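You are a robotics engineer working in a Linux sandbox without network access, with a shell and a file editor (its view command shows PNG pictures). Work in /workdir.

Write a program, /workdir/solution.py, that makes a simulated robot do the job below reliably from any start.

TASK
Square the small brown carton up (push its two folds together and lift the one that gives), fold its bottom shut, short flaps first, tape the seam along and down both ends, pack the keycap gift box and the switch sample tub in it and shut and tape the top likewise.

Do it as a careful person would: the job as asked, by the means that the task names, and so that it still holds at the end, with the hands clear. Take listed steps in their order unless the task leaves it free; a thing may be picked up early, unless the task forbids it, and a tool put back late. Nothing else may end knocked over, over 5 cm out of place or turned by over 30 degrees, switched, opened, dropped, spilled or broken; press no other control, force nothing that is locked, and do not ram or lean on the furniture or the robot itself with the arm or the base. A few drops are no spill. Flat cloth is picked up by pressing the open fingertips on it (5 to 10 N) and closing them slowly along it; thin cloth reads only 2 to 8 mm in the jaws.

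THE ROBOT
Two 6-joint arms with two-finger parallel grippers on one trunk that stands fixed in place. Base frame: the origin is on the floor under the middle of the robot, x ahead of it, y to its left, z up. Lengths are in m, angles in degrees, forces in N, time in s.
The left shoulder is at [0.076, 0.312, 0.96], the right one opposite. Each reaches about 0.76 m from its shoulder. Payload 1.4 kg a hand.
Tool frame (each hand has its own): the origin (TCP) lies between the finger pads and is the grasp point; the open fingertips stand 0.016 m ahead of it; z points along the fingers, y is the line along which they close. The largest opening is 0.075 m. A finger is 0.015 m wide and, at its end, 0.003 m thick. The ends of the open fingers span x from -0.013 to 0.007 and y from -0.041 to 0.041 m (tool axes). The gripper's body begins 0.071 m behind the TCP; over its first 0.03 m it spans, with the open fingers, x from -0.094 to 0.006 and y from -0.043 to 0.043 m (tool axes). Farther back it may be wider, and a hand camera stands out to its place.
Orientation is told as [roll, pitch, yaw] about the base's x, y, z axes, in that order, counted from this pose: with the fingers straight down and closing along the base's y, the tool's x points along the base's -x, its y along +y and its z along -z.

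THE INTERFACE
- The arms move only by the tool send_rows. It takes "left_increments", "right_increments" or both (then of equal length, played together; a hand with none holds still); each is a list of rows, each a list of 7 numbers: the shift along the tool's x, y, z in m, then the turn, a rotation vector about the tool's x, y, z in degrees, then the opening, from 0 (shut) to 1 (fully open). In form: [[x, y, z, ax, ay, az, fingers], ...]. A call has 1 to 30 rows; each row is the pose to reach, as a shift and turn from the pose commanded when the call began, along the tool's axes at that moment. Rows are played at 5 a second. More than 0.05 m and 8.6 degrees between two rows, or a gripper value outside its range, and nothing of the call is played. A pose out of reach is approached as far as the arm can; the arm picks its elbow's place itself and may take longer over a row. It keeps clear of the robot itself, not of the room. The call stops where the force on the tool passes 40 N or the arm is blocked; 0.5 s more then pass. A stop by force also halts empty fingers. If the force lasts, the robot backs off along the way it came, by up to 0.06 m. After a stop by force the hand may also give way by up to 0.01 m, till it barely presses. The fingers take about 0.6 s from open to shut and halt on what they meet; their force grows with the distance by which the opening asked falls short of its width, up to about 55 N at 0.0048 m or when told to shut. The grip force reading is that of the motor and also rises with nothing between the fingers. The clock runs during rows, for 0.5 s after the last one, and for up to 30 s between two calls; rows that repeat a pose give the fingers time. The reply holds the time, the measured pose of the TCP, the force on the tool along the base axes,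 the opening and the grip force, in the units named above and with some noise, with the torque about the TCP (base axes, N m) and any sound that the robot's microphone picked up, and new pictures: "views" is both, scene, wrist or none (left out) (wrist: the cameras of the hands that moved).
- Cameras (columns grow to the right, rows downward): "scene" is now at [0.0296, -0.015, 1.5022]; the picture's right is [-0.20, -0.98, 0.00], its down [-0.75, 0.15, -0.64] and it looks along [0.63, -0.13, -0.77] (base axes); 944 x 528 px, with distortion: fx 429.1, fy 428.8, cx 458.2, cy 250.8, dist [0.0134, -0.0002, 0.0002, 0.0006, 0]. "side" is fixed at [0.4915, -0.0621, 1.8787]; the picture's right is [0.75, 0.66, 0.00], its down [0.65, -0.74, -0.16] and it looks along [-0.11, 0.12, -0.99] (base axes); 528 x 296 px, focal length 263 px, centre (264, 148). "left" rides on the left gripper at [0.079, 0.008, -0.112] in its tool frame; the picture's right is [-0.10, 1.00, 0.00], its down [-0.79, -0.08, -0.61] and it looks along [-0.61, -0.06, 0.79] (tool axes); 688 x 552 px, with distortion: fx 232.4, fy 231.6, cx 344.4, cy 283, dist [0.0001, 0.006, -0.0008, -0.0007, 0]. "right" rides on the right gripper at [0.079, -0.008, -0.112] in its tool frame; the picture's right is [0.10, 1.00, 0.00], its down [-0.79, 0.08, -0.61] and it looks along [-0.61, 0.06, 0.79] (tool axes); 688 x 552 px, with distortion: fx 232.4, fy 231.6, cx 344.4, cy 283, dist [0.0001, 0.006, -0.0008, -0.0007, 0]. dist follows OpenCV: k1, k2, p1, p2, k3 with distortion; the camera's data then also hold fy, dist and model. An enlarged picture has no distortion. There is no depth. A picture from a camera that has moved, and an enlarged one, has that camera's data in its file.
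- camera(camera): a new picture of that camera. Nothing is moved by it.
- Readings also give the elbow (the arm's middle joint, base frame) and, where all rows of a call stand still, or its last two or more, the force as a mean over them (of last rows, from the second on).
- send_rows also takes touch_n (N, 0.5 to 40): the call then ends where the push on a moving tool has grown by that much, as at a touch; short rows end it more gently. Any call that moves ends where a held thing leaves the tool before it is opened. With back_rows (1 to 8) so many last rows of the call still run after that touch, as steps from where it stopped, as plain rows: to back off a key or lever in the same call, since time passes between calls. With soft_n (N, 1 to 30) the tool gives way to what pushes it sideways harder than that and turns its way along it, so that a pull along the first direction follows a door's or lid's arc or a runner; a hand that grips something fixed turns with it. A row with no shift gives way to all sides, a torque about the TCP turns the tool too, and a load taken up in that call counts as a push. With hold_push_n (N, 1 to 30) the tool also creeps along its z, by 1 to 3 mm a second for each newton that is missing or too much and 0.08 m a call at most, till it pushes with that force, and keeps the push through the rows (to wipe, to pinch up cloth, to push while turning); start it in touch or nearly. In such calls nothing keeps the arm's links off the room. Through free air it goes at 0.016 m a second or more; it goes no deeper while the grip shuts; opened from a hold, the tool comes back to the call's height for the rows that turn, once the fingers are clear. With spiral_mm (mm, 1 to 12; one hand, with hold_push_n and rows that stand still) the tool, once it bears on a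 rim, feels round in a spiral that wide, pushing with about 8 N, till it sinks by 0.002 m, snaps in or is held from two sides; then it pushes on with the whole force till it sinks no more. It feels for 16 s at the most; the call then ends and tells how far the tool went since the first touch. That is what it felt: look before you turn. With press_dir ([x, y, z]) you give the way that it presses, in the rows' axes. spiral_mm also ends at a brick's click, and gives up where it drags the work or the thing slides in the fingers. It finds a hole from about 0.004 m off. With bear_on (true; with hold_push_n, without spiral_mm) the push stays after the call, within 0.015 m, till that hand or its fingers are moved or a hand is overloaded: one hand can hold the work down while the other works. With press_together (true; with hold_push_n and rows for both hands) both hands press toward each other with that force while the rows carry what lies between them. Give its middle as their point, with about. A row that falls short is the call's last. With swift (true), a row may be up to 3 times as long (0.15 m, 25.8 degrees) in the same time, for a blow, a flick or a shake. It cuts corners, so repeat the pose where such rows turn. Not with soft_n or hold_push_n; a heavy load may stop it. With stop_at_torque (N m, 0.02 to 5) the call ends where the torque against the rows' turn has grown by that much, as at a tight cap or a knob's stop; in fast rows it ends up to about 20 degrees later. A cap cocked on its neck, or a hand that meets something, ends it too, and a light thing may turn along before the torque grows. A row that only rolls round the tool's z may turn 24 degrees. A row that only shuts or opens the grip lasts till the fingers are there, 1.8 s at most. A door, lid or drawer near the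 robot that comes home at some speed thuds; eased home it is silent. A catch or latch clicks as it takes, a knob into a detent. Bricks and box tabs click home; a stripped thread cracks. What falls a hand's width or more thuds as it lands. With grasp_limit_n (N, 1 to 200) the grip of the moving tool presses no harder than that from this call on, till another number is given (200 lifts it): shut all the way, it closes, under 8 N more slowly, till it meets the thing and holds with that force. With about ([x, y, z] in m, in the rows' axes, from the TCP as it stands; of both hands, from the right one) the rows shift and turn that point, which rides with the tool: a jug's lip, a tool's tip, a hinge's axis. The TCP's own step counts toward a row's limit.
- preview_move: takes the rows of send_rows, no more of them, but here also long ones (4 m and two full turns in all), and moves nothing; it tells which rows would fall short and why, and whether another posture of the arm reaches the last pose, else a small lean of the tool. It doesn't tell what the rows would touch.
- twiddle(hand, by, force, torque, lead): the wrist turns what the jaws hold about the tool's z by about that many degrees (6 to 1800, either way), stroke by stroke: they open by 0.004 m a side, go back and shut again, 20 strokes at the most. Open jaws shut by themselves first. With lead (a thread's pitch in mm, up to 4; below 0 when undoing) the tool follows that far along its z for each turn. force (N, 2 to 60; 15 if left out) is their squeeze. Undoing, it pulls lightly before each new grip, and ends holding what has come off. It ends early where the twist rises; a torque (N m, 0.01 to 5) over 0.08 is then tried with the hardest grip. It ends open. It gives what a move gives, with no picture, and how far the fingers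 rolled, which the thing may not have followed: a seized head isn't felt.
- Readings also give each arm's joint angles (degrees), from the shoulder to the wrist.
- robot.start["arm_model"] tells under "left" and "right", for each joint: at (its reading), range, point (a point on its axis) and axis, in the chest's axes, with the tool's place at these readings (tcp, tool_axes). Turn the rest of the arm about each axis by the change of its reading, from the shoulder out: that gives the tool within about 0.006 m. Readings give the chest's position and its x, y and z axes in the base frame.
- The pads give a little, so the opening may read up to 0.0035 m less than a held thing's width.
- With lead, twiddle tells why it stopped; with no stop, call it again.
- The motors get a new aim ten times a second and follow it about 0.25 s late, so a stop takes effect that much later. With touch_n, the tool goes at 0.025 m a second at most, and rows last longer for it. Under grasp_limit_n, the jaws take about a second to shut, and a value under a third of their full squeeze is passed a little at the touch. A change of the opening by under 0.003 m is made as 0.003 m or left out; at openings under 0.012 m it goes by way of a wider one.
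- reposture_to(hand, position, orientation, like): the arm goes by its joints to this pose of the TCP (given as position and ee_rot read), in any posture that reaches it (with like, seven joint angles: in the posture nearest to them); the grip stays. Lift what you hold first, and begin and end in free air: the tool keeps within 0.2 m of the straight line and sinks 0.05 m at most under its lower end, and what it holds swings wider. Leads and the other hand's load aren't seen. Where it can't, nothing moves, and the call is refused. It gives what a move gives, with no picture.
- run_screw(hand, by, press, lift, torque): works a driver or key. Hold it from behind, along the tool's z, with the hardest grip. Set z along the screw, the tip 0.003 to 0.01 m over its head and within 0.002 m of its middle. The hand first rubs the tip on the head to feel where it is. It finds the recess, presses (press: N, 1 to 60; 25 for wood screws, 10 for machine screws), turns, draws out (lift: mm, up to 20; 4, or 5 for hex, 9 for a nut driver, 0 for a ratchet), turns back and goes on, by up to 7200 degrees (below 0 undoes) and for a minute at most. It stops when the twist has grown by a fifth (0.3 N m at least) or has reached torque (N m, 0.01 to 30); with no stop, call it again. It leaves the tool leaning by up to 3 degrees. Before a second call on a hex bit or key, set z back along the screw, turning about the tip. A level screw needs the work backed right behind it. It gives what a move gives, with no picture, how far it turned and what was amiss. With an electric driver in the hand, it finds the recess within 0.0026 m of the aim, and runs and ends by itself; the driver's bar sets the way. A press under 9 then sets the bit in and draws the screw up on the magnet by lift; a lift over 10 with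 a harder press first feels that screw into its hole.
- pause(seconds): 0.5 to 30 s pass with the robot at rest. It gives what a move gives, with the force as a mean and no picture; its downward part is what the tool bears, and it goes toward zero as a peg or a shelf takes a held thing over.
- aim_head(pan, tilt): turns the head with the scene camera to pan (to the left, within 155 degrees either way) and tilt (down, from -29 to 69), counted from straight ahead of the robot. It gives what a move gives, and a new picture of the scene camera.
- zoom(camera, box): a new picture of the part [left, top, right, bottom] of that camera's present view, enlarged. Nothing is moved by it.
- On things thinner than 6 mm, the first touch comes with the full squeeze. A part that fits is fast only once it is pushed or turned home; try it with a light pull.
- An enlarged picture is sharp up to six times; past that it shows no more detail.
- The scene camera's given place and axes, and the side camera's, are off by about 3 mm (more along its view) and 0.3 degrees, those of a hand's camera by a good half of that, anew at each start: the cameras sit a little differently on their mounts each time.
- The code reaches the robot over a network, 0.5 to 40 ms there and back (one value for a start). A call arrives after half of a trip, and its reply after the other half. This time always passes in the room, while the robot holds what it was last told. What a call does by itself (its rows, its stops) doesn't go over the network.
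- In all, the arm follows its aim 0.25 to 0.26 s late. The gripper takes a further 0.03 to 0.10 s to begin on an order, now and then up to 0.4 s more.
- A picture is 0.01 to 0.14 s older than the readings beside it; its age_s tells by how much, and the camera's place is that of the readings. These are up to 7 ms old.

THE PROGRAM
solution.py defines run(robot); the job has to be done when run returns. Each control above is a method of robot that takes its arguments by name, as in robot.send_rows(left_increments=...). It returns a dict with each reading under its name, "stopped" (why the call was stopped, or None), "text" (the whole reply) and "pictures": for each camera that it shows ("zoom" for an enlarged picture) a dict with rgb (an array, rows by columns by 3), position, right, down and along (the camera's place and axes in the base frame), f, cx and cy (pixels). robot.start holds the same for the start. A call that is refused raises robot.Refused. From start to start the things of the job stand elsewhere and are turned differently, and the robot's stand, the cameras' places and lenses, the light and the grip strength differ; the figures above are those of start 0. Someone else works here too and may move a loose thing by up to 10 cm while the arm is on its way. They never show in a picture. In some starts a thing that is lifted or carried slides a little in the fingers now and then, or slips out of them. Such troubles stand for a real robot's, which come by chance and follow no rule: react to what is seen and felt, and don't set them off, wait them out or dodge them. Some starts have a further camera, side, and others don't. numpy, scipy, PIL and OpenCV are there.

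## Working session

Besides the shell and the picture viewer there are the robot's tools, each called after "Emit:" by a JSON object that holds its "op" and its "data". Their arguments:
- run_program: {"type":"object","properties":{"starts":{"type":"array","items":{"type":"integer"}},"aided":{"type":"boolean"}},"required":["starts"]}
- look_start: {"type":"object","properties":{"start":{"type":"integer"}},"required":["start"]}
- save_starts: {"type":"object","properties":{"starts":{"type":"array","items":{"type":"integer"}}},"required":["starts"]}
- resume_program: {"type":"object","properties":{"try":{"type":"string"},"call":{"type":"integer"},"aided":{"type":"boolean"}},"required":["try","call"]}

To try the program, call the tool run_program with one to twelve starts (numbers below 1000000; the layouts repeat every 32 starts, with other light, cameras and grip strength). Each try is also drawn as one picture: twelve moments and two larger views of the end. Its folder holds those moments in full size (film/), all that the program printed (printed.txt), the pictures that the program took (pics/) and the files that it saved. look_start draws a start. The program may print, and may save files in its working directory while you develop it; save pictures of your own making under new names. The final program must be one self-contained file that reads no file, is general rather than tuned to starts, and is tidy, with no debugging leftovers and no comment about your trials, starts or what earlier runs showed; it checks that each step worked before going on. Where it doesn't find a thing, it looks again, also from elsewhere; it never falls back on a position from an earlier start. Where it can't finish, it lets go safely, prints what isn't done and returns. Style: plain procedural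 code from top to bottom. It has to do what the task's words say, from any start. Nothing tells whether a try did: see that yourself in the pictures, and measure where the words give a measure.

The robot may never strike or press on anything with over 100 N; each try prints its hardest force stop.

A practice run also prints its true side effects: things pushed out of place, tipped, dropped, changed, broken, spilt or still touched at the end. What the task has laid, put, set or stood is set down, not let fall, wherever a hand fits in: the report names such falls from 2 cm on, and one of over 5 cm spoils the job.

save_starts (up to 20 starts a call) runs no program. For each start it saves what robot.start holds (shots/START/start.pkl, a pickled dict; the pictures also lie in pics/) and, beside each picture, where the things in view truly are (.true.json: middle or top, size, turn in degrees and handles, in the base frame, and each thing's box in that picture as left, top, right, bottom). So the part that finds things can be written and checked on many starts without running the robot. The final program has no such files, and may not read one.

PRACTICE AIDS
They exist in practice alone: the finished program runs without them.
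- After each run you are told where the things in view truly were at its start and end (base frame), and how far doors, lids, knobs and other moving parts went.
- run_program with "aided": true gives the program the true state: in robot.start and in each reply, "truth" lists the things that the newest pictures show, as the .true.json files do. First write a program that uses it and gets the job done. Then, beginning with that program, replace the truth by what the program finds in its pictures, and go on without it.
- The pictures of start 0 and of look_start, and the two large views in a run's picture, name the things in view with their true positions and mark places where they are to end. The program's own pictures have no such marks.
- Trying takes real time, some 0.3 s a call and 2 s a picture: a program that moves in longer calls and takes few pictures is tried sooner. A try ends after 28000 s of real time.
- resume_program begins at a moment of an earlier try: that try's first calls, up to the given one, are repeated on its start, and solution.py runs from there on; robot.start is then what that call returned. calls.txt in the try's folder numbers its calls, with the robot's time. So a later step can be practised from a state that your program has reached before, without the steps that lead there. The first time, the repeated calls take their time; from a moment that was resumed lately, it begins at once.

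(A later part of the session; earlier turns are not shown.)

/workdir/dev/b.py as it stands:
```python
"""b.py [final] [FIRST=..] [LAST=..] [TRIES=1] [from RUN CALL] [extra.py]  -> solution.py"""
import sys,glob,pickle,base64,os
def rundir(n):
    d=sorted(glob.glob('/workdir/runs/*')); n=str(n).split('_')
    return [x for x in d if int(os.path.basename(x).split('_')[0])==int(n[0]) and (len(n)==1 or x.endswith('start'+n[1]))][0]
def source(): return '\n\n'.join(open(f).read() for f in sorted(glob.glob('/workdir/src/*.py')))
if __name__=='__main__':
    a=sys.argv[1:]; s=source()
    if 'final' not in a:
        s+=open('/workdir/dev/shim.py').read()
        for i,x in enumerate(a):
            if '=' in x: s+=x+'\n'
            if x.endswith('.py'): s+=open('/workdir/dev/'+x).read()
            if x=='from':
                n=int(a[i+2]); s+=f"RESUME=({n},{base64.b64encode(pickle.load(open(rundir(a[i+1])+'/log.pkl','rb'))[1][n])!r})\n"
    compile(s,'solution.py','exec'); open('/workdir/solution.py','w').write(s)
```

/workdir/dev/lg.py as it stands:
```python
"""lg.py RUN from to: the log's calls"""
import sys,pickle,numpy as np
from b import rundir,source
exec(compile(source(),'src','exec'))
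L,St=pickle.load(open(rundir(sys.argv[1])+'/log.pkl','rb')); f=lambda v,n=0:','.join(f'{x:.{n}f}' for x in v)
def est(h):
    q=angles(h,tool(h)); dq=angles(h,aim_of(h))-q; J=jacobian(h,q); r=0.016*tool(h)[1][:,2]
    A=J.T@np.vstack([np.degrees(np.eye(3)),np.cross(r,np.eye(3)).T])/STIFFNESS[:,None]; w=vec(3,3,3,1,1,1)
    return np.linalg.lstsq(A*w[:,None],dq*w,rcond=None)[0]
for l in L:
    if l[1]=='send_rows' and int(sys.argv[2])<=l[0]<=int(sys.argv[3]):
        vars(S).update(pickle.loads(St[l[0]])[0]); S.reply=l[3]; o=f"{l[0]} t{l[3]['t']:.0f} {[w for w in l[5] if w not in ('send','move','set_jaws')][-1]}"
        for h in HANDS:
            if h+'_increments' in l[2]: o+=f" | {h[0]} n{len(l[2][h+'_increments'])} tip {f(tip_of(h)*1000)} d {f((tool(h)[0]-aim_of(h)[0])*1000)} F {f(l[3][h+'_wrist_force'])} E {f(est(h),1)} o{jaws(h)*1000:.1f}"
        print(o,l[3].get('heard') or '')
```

View /workdir/runs/079_start3/film.png

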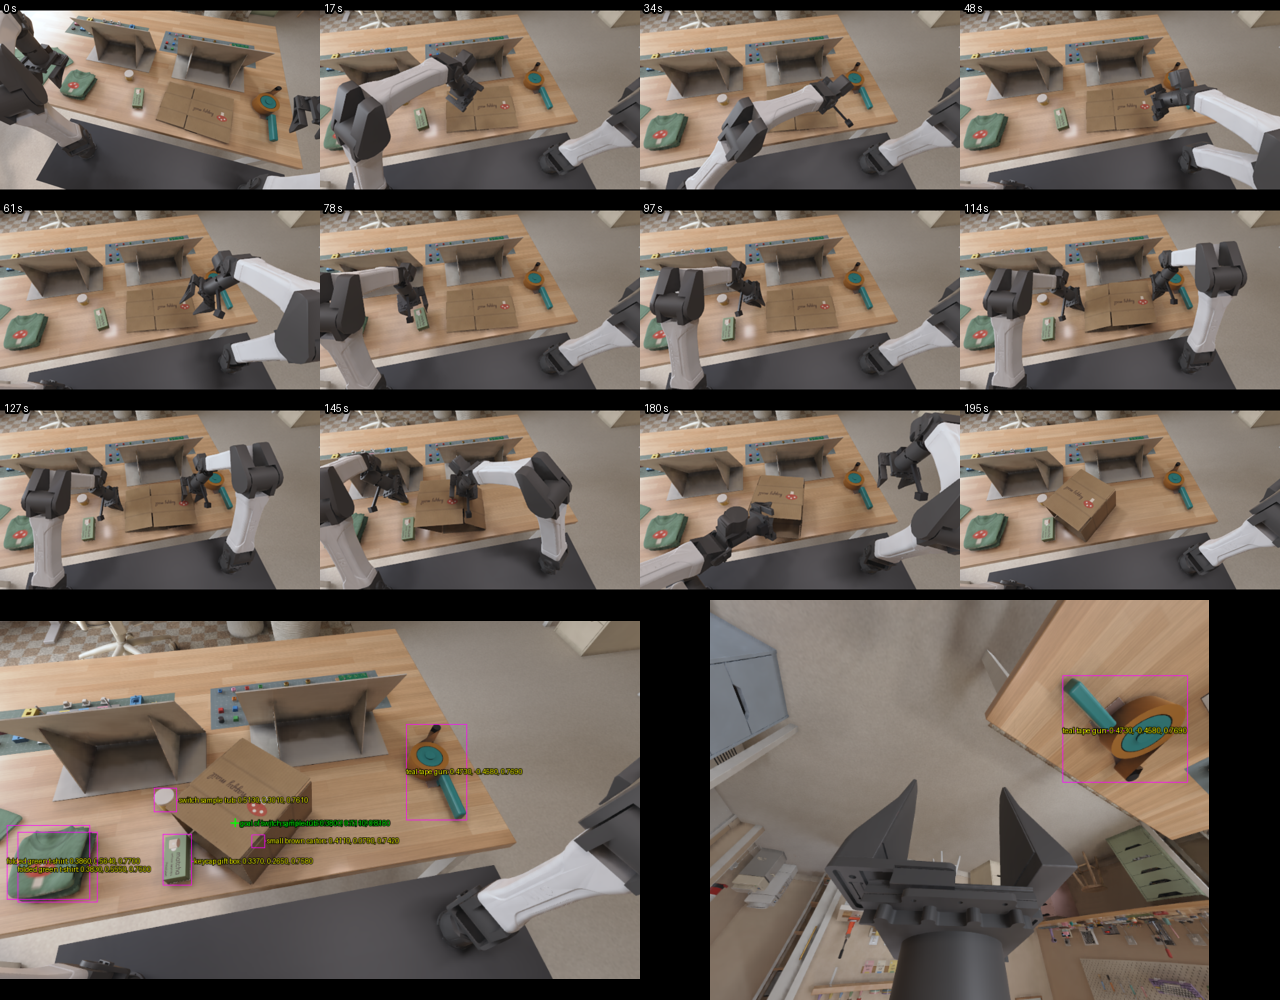

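```bash
cd /workdir && cat src/d_tape.py; tail -40 runs/079_start3/log.txt | cut -c1-220; python3 dev/lg.py 079_start3 76 92 2>&1 | cut -c1-220
```

```text
# ---------------------------------------------------------------- the tape gun

# The grip for taping, in the gun's axes: the hand's camera is toward the roller.
GUN_GRIP, GUN_HAND = vec(-0.045, -0.0175, 0), rpy(0, -20, 0) @ rz(180)
GUN_WEIGHT, GUN_BALANCE = 3.6, vec(0.035, -0.003, 0)


def gun_pose(roller, G, force=0 * UP, weight=GUN_WEIGHT):
    """The right hand's pose that has the roller here, pushing with this force; G has the gun's axes."""
    return loaded('right', (roller + G @ (GUN_GRIP - ROLLER), G @ GUN_HAND, 0),
                  (weight * UP, roller + G @ (GUN_BALANCE - ROLLER)), (force, roller))


def on_gun(gun, point):
    return at(gun, TABLE + SIZE['gun'][2] / 2) + rz(gun.yaw) @ point


def steering_grip(gun):
    """A grip with the hand's camera away from the roller, leaning so far that it reaches the gun's own place."""
    def grip(gun, lean):
        return on_gun(gun, vec(-0.07, -0.0175, -0.003)), rpy(0, -lean, gun.yaw), 0.6

    home = S.gun_home or gun
    return grip(gun, next((lean for lean in range(28, 48, 4) if margin('right', grip(home, lean), shifted(grip(home, lean), 0.06 * UP)) > 8), 48))


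def taping_grip(gun):
    return on_gun(gun, GUN_GRIP), rz(gun.yaw) @ GUN_HAND, 0.6


def grip_gun(grip_of):
    """Takes hold of the lying gun's handle, once the hand's camera has shown that it is still there."""
    for _ in range(4):
        gun = find('gun')
        travel('right', shifted(grip_of(gun), 0.06 * UP))
        seen = sighting('gun', 'right') or sighting('gun') or gun
        if apart(seen, gun) < 0.022 and abs(seen.yaw - gun.yaw) < 10:
            break
        S.things['gun'] = seen
        stand_by('right')
    move({'right': [shifted(grip_of(gun), 0.04 * UP), grip_of(gun)]}, step=0.015)
    shut_on('right', 'the tape gun', 200, 0.014, 0.026)
    return gun


def leave_gun():
    release('right', 0.6)
    move({'right': [shifted(aim_of('right'), back=0.07)]})


def steer_gun(gun, goal):
    """Slides the gun, held by its handle, over the table."""
    rolls = [on_gun(thing, ROLL) for thing in (gun, goal)]
    way = []
    for k in np.linspace(0, 1, 12):
        yaw = gun.yaw + k * (goal.yaw - gun.yaw)
        x, y, _ = rolls[0] + k * (rolls[1] - rolls[0]) - rz(yaw) @ ROLL
        way.append(shifted(steering_grip(changed(gun, x=x, y=y, yaw=yaw)), 0.003 * UP * (k < 1), opening=0))
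    move({'right': way})
    S.things['gun'] = goal
    leave_gun()
    stand_by('right')
    gun = find('gun')
    check(apart(gun, goal) < 0.025 and abs(gun.yaw - goal.yaw) < 12, 'the tape gun did not come along')


def ready_gun():
    """Turns the gun on the table so that the hand can take it the way it is used."""
    gun = grip_gun(steering_grip)
    S.gun_home = S.gun_home or gun
    roll = vec(min(0.5, S.edge + 0.19), on_gun(gun, ROLL)[1], 0)

    def turned(yaw):
        x, y, _ = roll - rz(yaw) @ ROLL
        return changed(gun, x=x, y=y, yaw=yaw)

    def worth(goal):
        return min(12, margin('right', steering_grip(goal), taping_grip(goal), shifted(taping_grip(goal), 0.09 * UP))) - 0.01 * goal.yaw

    steer_gun(gun, max(map(turned, range(30, 100, 5)), key=worth))


def take_gun():
    gun = grip_gun(taping_grip)
    body = [(ROLLER + z * UP, 0.013) for z in (-0.018, 0.018)] + [(ROLL + 0.03 * heading(a), 0.027) for a in range(0, 360, 60)]
    body += [(vec(x, -0.0175, 0), 0.015) for x in (-0.14, -0.1)]
    take_along('right', 'gun', [np.r_[on_gun(gun, point), radius] for point, radius in body])
    move({'right': [gun_pose(on_gun(gun, ROLLER) + 0.08 * UP, rz(gun.yaw))]}, step=0.015)


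def lay_gun_down():
    gun = S.things['gun']
    roller, G = on_gun(gun, ROLLER), rz(gun.yaw)
    travel('right', gun_pose(roller + 0.08 * UP, G), but=['gun'])
    move({'right': [gun_pose(roller + 0.012 * UP, G)]}, step=0.015)
    move({'right': [gun_pose(roller, G, weight=0)]}, step=0.004)
    leave_gun()


def put_gun_back():
    steer_gun(grip_gun(steering_grip), S.gun_home)


def tape_seam(carton):
    """Rolls the tape up the right end, along the seam and down the left end, and cuts it there."""
    Q, top = rz(carton.yaw + 90), at(carton, hinge(carton, 'far')[0][2] + 0.002)
    end, bias = 0.1255, np.zeros(3)

    def pose(x, z, tilt, force=(0, 0)):
        G = Q @ ry(tilt) @ np.array([[0, -1, 0], [0, 0, 1], [-1, 0, 0]])
        return gun_pose(top + Q @ (vec(x, 0, z) + bias), G, Q @ vec(force[0], 0, force[1]))

    def roll_to(x, z, tilt, force=(0, 0), tries=1, near=0.005):
        """Brings the roller to x along the seam and z above the top; what it trails is made up for."""
        free = vec(force[0] == 0, 1, force[1] == 0)
        for _ in range(tries):
            move({'right': [pose(x, z, tilt, force)]}, step=0.006, turn=3)
            p, R = tool('right')
            miss = free * (vec(x, 0, z) - Q.T @ (p + R @ GUN_HAND.T @ (ROLLER - GUN_GRIP) - top))
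            bias[:] = np.clip(bias + 0.6 * miss, -0.03, 0.03) * (0.5 + 0.5 * free)
            if abs(miss).max() < near:
                break

    def tape_came(where):
        check('rip' in S.heard, f'no tape was laid {where}')
        S.heard = ''

    travel('right', pose(-end - 0.012, 0.03, 8), but=['gun'])
    roll_to(-end - 0.012, 0.02, 5)
    roll_to(-end - 0.012, -0.055, 2, tries=2)
    S.heard = ''
    roll_to(-end, -0.055, 0, (5, 0))
    roll_to(-end, -0.02, 0, (5, 0))
    roll_to(-end, -0.012, 0, (1.2, 0))
    tape_came('on the first end')
    roll_to(-end, 0.014, 0, (0.6, 0), tries=4)
    roll_to(-0.1, 0.012, 0, (0, -0.7), tries=3, near=0.008)
    for x in (-0.085, -0.04, 0):
        roll_to(x, 0.012, 0, (0, -6))
    tape_came('on the seam')
    move({'left': [astride_seam(carton, 0.5, 0.012), shifted(astride_seam(carton, 0.3, 0.03), 0.03 * Q[:, 0])]}, step=0.01)
    travel('left', beside_seam(carton, 0.025), but=['gun'])
    move({'left': [beside_seam(carton, 0, 14)]}, step=0.008)
    for x, tilt in ((0.04, 15), (0.07, 35), (0.09, 48)):
        roll_to(x, 0.012, tilt, (0, -6))
    roll_to(0.106, 0.012, 50, (0, -6), tries=2, near=0.004)
    roll_to(0.108, 0.012, 50, (0, -2))
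    tape_came("on the seam's second half")
    roll_to(end, 0, 50, (-0.5, -0.5))
    roll_to(end, -0.008, 50, (-1.5, 0), tries=2, near=0.004)
    for z, tilt in ((-0.008, 50), (-0.03, 50), (-0.048, 47)):
        roll_to(end, z, tilt, (-5, 0))
    laid = 'rip' in S.heard
    for tilt in (41, 35, 29, 22):
        roll_to(end, -0.058, tilt, (-5, 0))
        if 'snap' in S.heard:
            break
    roll_to(end + 0.015, -0.058, tilt)
    move({'right': [pose(end + 0.018, -0.04, 40), pose(end + 0.018, 0.05, 35)]}, step=0.015)
    move({'left': [beside_seam(carton, 0.05)]}, step=0.01)
    check(laid, 'no tape was laid on the second end')
    check('snap' in S.heard, 'the tape was not cut')


def seam_is_taped(carton):
    """Whether the whole seam is of a deeper colour than the flaps beside it."""
    top = at(carton, hinge(carton, 'far')[0][2] + 0.002)
    picture = scene_picture(top, 0.3)
    points = top + ground((-0.055, -0.005, 0.005, 0.055), np.linspace(-0.1, 0.1, 21)) * vec(1, 1, 0) @ rz(carton.yaw).T
    depth = colours(picture, 1.5)[lookup(picture['rgb'], project(picture, points))][..., 2]
    return np.mean(depth[1:3] > np.median(depth[::3]) + 0.2) > 0.85


def shut_and_tape():
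    fold_long_flaps()
    take_gun()
    tape_seam(S.things['carton'])
    lay_gun_down()
    stand_by(*HANDS)
    check(seam_is_taped(find('carton')), 'the tape does not lie along the seam')


# ---------------------------------------------------------------- turning the carton over

def on_end(hand, pivot, yaw, gap, roll=0, squeeze=0, weight=0):
    """Shut fingertips on an end wall, on the axis through the pivot, and rolled about that axis."""
    lean, swing, turn = (-45, 42, -30) if hand == 'left' else (42, 50, 70)
    inward = -SIDE[hand] * heading(yaw + 90)
    tip = pivot - (0.1135 + gap) * inward
    R = leaned(hand, tip, axes(rz(yaw) @ ry(roll - swing) @ rx(lean) @ -UP, rz(yaw) @ ry(roll) @ vec(-1, 0, -0.3)) @ rz(turn), 8)
    return fingertips(hand, tip - 0.007 * np.sign(R[:, 0] @ inward) * R[:, 0], R, squeeze * inward + weight * UP)


def tip_over():
    """Lifts the carton between two fingertips, so that it swings round, and lays it down with its open end toward the robot."""
    carton = find('carton')
    goal = changed(carton, x=work_place()['x'], y=-0.04, yaw=10)
    if abs(carton.yaw - goal.yaw) > 12 or apart(carton, goal) > 0.05:
        slide_to(carton, goal)
        carton = find('carton')
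    start = at(carton, TABLE + 0.116) - 0.038 * heading(carton.yaw)
    end = vec(max(0.455, S.edge + 0.095), -0.03, TABLE + 0.118)
    high = end + vec(-0.07, -0.012, 0.057)

    def slack(pivot, yaw, roll):
        """How far the fingertips stand outside the places asked for."""
        return np.mean([(tool(hand)[0] - on_end(hand, pivot, yaw, gap, roll)[0]) @ heading(yaw + 90) * SIDE[hand] for hand in HANDS])

    def carry(*stages):
        move({hand: [on_end(hand, pivot, yaw, gap, roll, 8, 0.45) for pivot, yaw, roll in stages] for hand in HANDS}, step=0.005, turn=2.5)

    for hand in HANDS:
        travel(hand, on_end(hand, start + 0.02 * UP, carton.yaw, 0.04))
    check_unmoved('carton')
    move({hand: [on_end(hand, start, carton.yaw, 0.012)] for hand in HANDS}, step=0.02)
    gap = 0
    for _ in range(5):
        move({hand: [on_end(hand, start, carton.yaw, gap, 0, 8)] for hand in HANDS}, step=0.005)
        gap += (outside := slack(start, carton.yaw, 0))
        if outside > -0.002:
            break
    check(gap > -0.015, 'the fingertips do not meet the carton')
    carry(*((start + vec(k, k, k**0.8) * (high - start), carton.yaw + k * (goal.yaw - carton.yaw), 55 * k) for k in np.linspace(0, 1, 8)))
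    call('pause', seconds=2)
    pivot = high
    if slack(high, goal.yaw, 55) > -0.006:
        pivot = end
        carry(*((end + vec(k, k, k**0.7) * (high - end), goal.yaw, 55) for k in np.linspace(1, 0, 6)))
    move({hand: [on_end(hand, pivot, goal.yaw, 0.012, 55), on_end(hand, pivot + 0.03 * UP, goal.yaw, 0.05, 55)] for hand in HANDS}, step=0.008)
    x, y, _ = end + 0.01 * heading(goal.yaw)
    S.things['carton'] = lying = changed(goal, x=x, y=y, lying=True, sealed=True, shear=90, **dict.fromkeys(FLAPS, 0))
    stand_by(*HANDS)
    check(recognise(goal, lying).lying, 'the carton has not swung round')


# ---------------------------------------------------------------- packing

def pack(name, across, lean):
    """Sets an item on the carton's floor, so far from its middle; the hand leans to pass between the flaps."""
    drag_to(work_place())
    carton = find('carton', **dict.fromkeys(FLAPS, (-20, 20)))
    find(name)
    pick_up(name, (0, -4, 4), (0,) if name == 'tub' else (0, -4, 4))
    place = at(carton, TABLE + 2 * BOARD + SIZE[name][2] - 0.012 + 0.026 * abs(sin(lean))) + across * heading(carton.yaw)

    def plan(turn):
        R = turn_by(-lean * heading(carton.yaw + 90)) @ rpy(0, 0, carton.yaw + turn)
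        return [(place - back * R[:, 2], leaned('left', place + (0.016 - back) * R[:, 2], R, 10), 0) for back in (0.19, 0.12, 0.06, 0.01, 0)]

    poses = max(plan(90), plan(-90), key=lambda poses: margin('left', *poses))
    travel('left', poses[0], but=[name])
    check_unmoved('carton')
    move({'left': poses[1:-1]}, step=0.012)
    move({'left': poses[-1:]}, step=0.004)
    check(jaws('left') > 0.045, f'the {name} has slipped out')
    check(tool('left')[0][2] < place[2] + 0.01, f'the {name} does not go down')
    release('left', 0.82)
    del S.things[name]
    move({'left': [shifted(pose, opening=0.82) for pose in poses[-3::-1]]}, step=0.015)
    stand_by('left')


def pack_gift_box():
    pack('gift box', 0.035, 12)


def pack_tub():
    pack('tub', -0.028, -3)
== 0 [0] t0 looking round
[4] carton 402,-105 y-5 v1.00 e.70 c.92
[4] gift box 383,205 y11 v1.00 e.84 c.60 T 382,204,758 y-169
[4] tub 513,302 y0 v1.01 e.96 c.91 T 513,301,761 y41
[4] gun 475,-449 y-2 v1.00 e.87 c.84 T 473,-458,769 y-2
[40] carton 403,-105 y-5 v1.00 e.60 c.91 T 400,-108,742 y-5 Kw=178 lw=2 rw=2
left [-0.4  0.6  0.   0.6 -0.6  0.4  4.9  3.  -0.5 -2.2  1.9  0.1  0.3 -0.4] 0.71
right [ 0.2 -0.4  0.8 -1.3 -0.3  0.8  2.4  1.2 -0.6  0.2  0.3 -0.7 -0.2 -0.2] 0.65
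== 1 [40] t71 making room
[41] gift box 383,204 y11 v1.00 e.85 c.64 T 382,204,758 y-169
[43] w gift box 385,208 y11 v.66 e.86 c.80 T 382,204,758 y-169
[52] w gift box 340,267 y0 v.66 e.87 c.68 T 338,264,758 y180
== 2 [53] t92 squaring the carton up
[54] carton 403,-105 y-5 s1 v1.00 e.59 c.91 T 400,-108,742 y-5 Kw=178 lw=2 rw=2
[57] carton 404,-105 y-5 v1.00 e.59 c.88 T 400,-108,742 y-5 Kw=178 lw=2 rw=2
[63] carton 406,-87 y-5 s30 v.97 e.55 c.84 T 403,-90,742 y-5 Kw=149 lw=31 rw=2
[66] carton 406,-95 y-5 s16 v1.00 e.55 c.83 T 403,-99,742 y-5 Kw=163 lw=17 rw=2
[80] carton 406,-18 y-5 s91 v1.00 e.59 c.82 T 404,-20,742 y-6 Kw=89 lw=91 rw=91
== 3 [80] t162 standing the carton bottom up
[81] carton 406,-18 y-5 f-1 v1.00 e.59 c.82 T 404,-20,742 y-6 Kw=89 lw=91 rw=91
[83] carton 406,-16 y-6 v.82 e.56 c.80 T 404,-20,742 y-6 Kw=89 lw=91 rw=91
While standing the carton bottom up: the left hand has no hold of the flap.
While taking the right hand away: the right hand cannot reach.
[91] carton 492,43 y2 f17 v.99 e.17 c.69 T 412,80,742 y-46 ftf=2 Kw=89 lw=91 rw=89
[94] carton 414,82 y-45 f-3 v1.00 e.65 c.81 T 412,80,742 y-46 ftf=2 Kw=89 lw=91 rw=89
While standing the carton bottom up: the left hand cannot reach.
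While taking the left hand away: the left hand cannot reach.
While taking the right hand away: the right hand cannot reach.
[97] carton 414,82 y-45 f-3 v1.00 e.65 c.81 T 412,80,742 y-46 ftf=2 Kw=89 lw=91 rw=89
While standing the carton bottom up: the left hand cannot reach.
While taking the left hand away: the left hand cannot reach.
While taking the right hand away: the right hand cannot reach.
GAVE UP
Traceback (most recent call last):
  File "/workdir/dev/lg.py", line 5, in <module>
    L,St=pickle.load(open(rundir(sys.argv[1])+'/log.pkl','rb')); f=lambda v,n=0:','.join(f'{x:.{n}f}' for x in v)
                          ~~~~~~^^^^^^^^^^^^^
  File "/workdir/dev/b.py", line 5, in rundir
    return [x for x in d if int(os.path.basename(x).split('_')[0])==int(n[0]) and (len(n)==1 or x.endswith('start'+n[1]))][0]
           ~~~~~~~~~~~~~~~~~~~~~~~~~~~~~~~~~~~~~~~~~~~~~~~~~~~~~~~~~~~~~~~~~~~~~~~~~~~~~~~~~~~~~~~~~~~~~~~~~~~~~~~~~~~~~~~^^^
IndexError: list index out of range
```

```bash
cd /workdir && python3 dev/lg.py 79_3 80 91 2>&1 | cut -c1-220; ls runs/079_start3/film runs/079_start3/pics | tr '\n' ' '; cat dev/shim.py; cat dev/xs.py dev/b.py
```

```text
82 t170 travel | l n24 tip 283,49,947 d -0,-1,0 F -1,1,2 E -2.1,2.2,1.3 o75.1 
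84 t172 stand_up | l n5 tip 319,-6,895 d -1,1,-2 F -1,2,1 E 2.6,-2.3,-2.3 o75.1 
85 t174 stand_up | l n5 tip 332,-8,911 d -2,0,-3 F 1,-0,-0 E -0.8,0.8,0.8 o54.5 
86 t178 shut_on | l n1 tip 336,-12,922 d 2,-3,8 F 0,-1,-0 E 0.6,-0.8,-1.8 o10.5 
87 t179 release | l n1 tip 333,-9,915 d -3,2,-7 F 1,-2,-1 E 0.4,0.0,0.8 o61.6 
88 t180 let_go | l n5 tip 309,30,953 d -2,4,-9 F 1,-3,1 E -2.9,3.3,3.8 o61.6 
89 t185 travel | l n20 tip 301,422,1000 d -2,1,-4 F -1,-0,-2 E 0.8,-1.2,7.4 o61.3 
90 t185 release | r n1 tip 301,-421,1005 d -0,0,-0 F 1,0,0 E -0.0,0.0,0.0 o75.1 
runs/079_start3/film: 00_0s.png 01_17s.png 02_34s.png 03_48s.png 04_61s.png 05_78s.png 06_97s.png 07_114s.png 08_127s.png 09_145s.png 10_180s.png 11_195s.png  runs/079_start3/pics: 000_left.json 000_left.png 000_right.json 000_right.png 000_scene.json 000_scene.png 000_side.json 000_side.png 003_scene.json 003_scene.png 004_zoom.json 004_zoom.png 007_left.json 007_left.png 009_left.json 009_left.png 012_left.json 012_left.png 014_left.json 014_left.png 017_left.json 017_left.png 019_left.json 019_left.png 021_left.json 021_left.png 024_left.json 024_left.png 030_right.json 030_right.png 032_right.json 032_right.png 034_right.json 034_right.png 037_right.json 037_right.png 039_right.json 039_right.png 042_right.json 042_right.png 044_right.json 044_right.png 046_right.json 046_right.png 049_zoom.json 049_zoom.png 050_zoom.json 050_zoom.png 053_left.json 053_left.png 063_left.json 063_left.png 066_zoom.json 066_zoom.png 070_zoom.json 070_zoom.png 078_zoom.json 078_zoom.png 082_zoom.json 082_zoom.png 100_zoom.json 100_zoom.png 101_zoom.json 101_zoom.png 104_zoom.json 104_zoom.png 113_zoom.json 113_zoom.png 117_zoom.json 117_zoom.png 120_zoom.json 120_zoom.png 

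# ======== DEV SHIM
import pickle, time, base64, traceback
np.set_printoptions(precision=4, suppress=True, linewidth=200)
D = SimpleNamespace(n=0, log=[], known={}, states={}, step=0, pics=0, after={})
LONG = {'carton': 'small brown carton', 'gift box': 'keycap gift box', 'tub': 'switch sample tub', 'gun': 'teal tape gun'}
_call, _sighting, _solve = call, sighting, solve_error
_print, QUIET, _logf = print, False, open('log.txt', 'w')
def print(*a, **k):
    _print(*a, file=_logf, flush=True); t = ' '.join(map(str, a))
    if not QUIET or t.startswith(('While', 'EXC', 'GAVE', 'Not done', '== END', '!')) or '>>' in t: _print(f'({D.step}:{D.n}) ' * QUIET + t)
def state():
    d = {k: v for k, v in vars(S).items() if k not in ('robot', 'reply', 'head')}
    d.update(D.after)
    if hasattr(S, 'head'): d['head'] = {**S.head, 'rgb': S.head['rgb'].shape}
    return pickle.dumps((d, D.step, D.known))
def call(control, **kw):
    D.states[D.n] = D.states.get(D.n) or state()
    t0 = time.time(); D.n += 1; r = _call(control, **kw)
    D.after = {'sent': {h: reading(h) if r.get('stopped') else S.sent[h] for h in HANDS}, 'opening': dict(S.opening)}
    D.known.update({t['name']: {**t, 'n': D.n} for t in r.get('truth') or [] if 'shirt' not in t['name']})
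    D.log.append((D.n, control, kw, {k: v for k, v in r.items() if k != 'pictures'}, time.time() - t0, [f.name for f in traceback.extract_stack()[-6:-1]]))
    odd = [l[:200] for l in r['text'].split('\n') if l.startswith(('stopped', 'the ', 'left hand', 'right hand')) and 'stops so far' not in l]
    if r.get('stopped') or odd: print(f'[{D.n}] >>', r.get('stopped'), odd)
    return r
def status():
    return ' '.join(''.join(w[0] for w in n.replace('back', 'K').split()[3:]) + f"={t['now']:.0f}" for n, t in sorted(D.known.items(), key=lambda a: a[0].split()[::-1]) if 'moves' in t and abs(t['now']) > 1.5)
def true_of(name):
    t = D.known.get(LONG[name])
    if not t or t['n'] != D.n: return ''
    c, yaw = np.array(t['centre']), t['yaw']
    if name == 'carton':
        w = D.known.get('small brown carton left wall', {}).get('now', 2); yaw += 90; g = S.things['carton']
        if g.lying and not g.sealed: c = c - 0.075 * cos(w) * heading(yaw + 90)
        elif not g.lying:
            if g.sealed: yaw += 180
            c = c + 0.0768 * heading(yaw - (90 - w)); yaw = wrap(yaw, 180)
    return f" T {c[0]*1000:.0f},{c[1]*1000:.0f},{c[2]*1000:.0f} y{yaw:.0f}" + (f" t{t['tilt']}" if t['tilt'] else '') + (' ' + status() if name == 'carton' else '')
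_fit = fit
def fit(picture, name, guess, window, turn, spans={}):
    t = _fit(picture, name, guess, window, turn, spans); D.log.append((D.n, 'fit', name, guess, t, spans, picture['shown'].shape, cv2.imencode('.png', picture['shown'])[1], {k: picture[k] for k in ('position', 'right', 'down', 'along')}, S.edge))
    if name in S.things or name != 'carton': tr = true_of(name)
    else: tr = ''
    print(f"[{D.n}] {'w ' if 'reading' in picture else ''}{name} {t.x*1000:.0f},{t.y*1000:.0f} y{t.yaw:.0f}", *(f'{k[0]}{getattr(t, k):.0f}' for k in spans), f"v{t.in_view:.2f} e{t.edges:.2f} c{t.colour:.2f}".replace('0.', '.') + tr)
    return t
def solve_error(hand, views, scene):
    m = _solve(hand, views, scene); print(hand, (S.error[hand] * np.repeat([1, 1000, 1], [6, 6, 2])).round(1), round(m, 2)); return m
def show(tag, *hands):
    f = lambda v, n=0: ','.join(f'{x:.{n}f}' for x in v)
    for h in hands: print(f"[{D.n}] {tag} {h[0]} tip={f(tip_of(h)*1000)} d={f((tool(h)[0]-aim_of(h)[0])*1000)} F={f(S.reply[h+'_wrist_force'])} o={jaws(h)*1000:.1f}")
def peek(tag='', cam='scene'):
    call('camera', camera=cam); print(f'[{D.n}] {tag}', true_of('carton'))
FIRST, LAST, RESUME, BODY, TRIES, EVERY, CAMS, STOP, BOX = 0, 99, None, None, 3, 1, [], 9999, [300,150,660,352]
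def run(robot):
    begin(robot); first = FIRST
    if RESUME:
        D.n, blob = RESUME; d, step, D.known = pickle.loads(base64.b64decode(blob)); vars(S).update(d); first = FIRST or step
        D.after = {'sent': dict(S.sent), 'opening': dict(S.opening)}
        S.head = {**S.head, 'rgb': np.zeros(S.head['rgb'], np.uint8)}
    try:
        if BODY: S.tries = 0; BODY()
        for D.step in range(first, min(LAST + 1, len(STEPS))):
            words, step = STEPS[D.step]; D.states[D.n] = state(); print(f"== {D.step} [{D.n}] t{S.reply['t']:.0f} {words}")
            if TRIES == 1: S.tries = 0; step()
            elif not attempt(words, step): print('GAVE UP'); break
            if D.step in (10, 11, 12) and all(LONG[n] in D.known for n in LONG):
                t = D.known[LONG['carton']]; Y = rz(t['yaw'] + 90); c = np.array(t['centre']) - 0.0768 * Y[:, 0]
                if D.step == 12: print('! in carton', *(f"{n} {(1000 * Y.T @ (np.array(D.known[LONG[n]]['centre']) - c)).round()} y{wrap(D.known[LONG[n]]['yaw'] - t['yaw'], 180):.0f} n{D.known[LONG[n]]['n']}" for n in ITEMS), status())
        else: D.step += 1; print(f"== END [{D.n}] t{S.reply['t']:.0f}")
    except Exception as e:
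        print('EXC', repr(e), [f'{f.name}:{f.lineno}' for f in traceback.extract_tb(e.__traceback__)][1:])
    finally:
        D.states[D.n] = state(); pickle.dump((D.log, D.states), open('log.pkl', 'wb'))
_move=move
def move(ways, **k):
    if any(f.name in SPLIT for f in traceback.extract_stack()[-2:-1]):
        n=len(next(iter(ways.values())))
        for i in range(0,n,EVERY):
            _move({h:w[i:i+EVERY] for h,w in ways.items()}, **k); show('',*ways); call('zoom',camera='scene',box=BOX); print('     ',true_of('carton'))
            for c in CAMS: call('camera',camera=c)
            if D.n>STOP: raise Trouble('enough')
    else: _move(ways, **k)
"""b.py [final] [FIRST=..] [LAST=..] [TRIES=1] [from RUN CALL] [extra.py]  -> solution.py"""
import sys,glob,pickle,base64,os
def rundir(n):
    d=sorted(glob.glob('/workdir/runs/*')); n=str(n).split('_')
    return [x for x in d if int(os.path.basename(x).split('_')[0])==int(n[0]) and (len(n)==1 or x.endswith('start'+n[1]))][0]
def source(): return '\n\n'.join(open(f).read() for f in sorted(glob.glob('/workdir/src/*.py')))
if __name__=='__main__':
    a=sys.argv[1:]; s=source()
    if 'final' not in a:
        s+=open('/workdir/dev/shim.py').read()
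        for i,x in enumerate(a):
            if '=' in x: s+=x+'\n'
            if x.endswith('.py'): s+=open('/workdir/dev/'+x).read()
            if x=='from':
                n=int(a[i+2]); s+=f"RESUME=({n},{base64.b64encode(pickle.load(open(rundir(a[i+1])+'/log.pkl','rb'))[1][n])!r})\n"
    compile(s,'solution.py','exec'); open('/workdir/solution.py','w').write(s)
```

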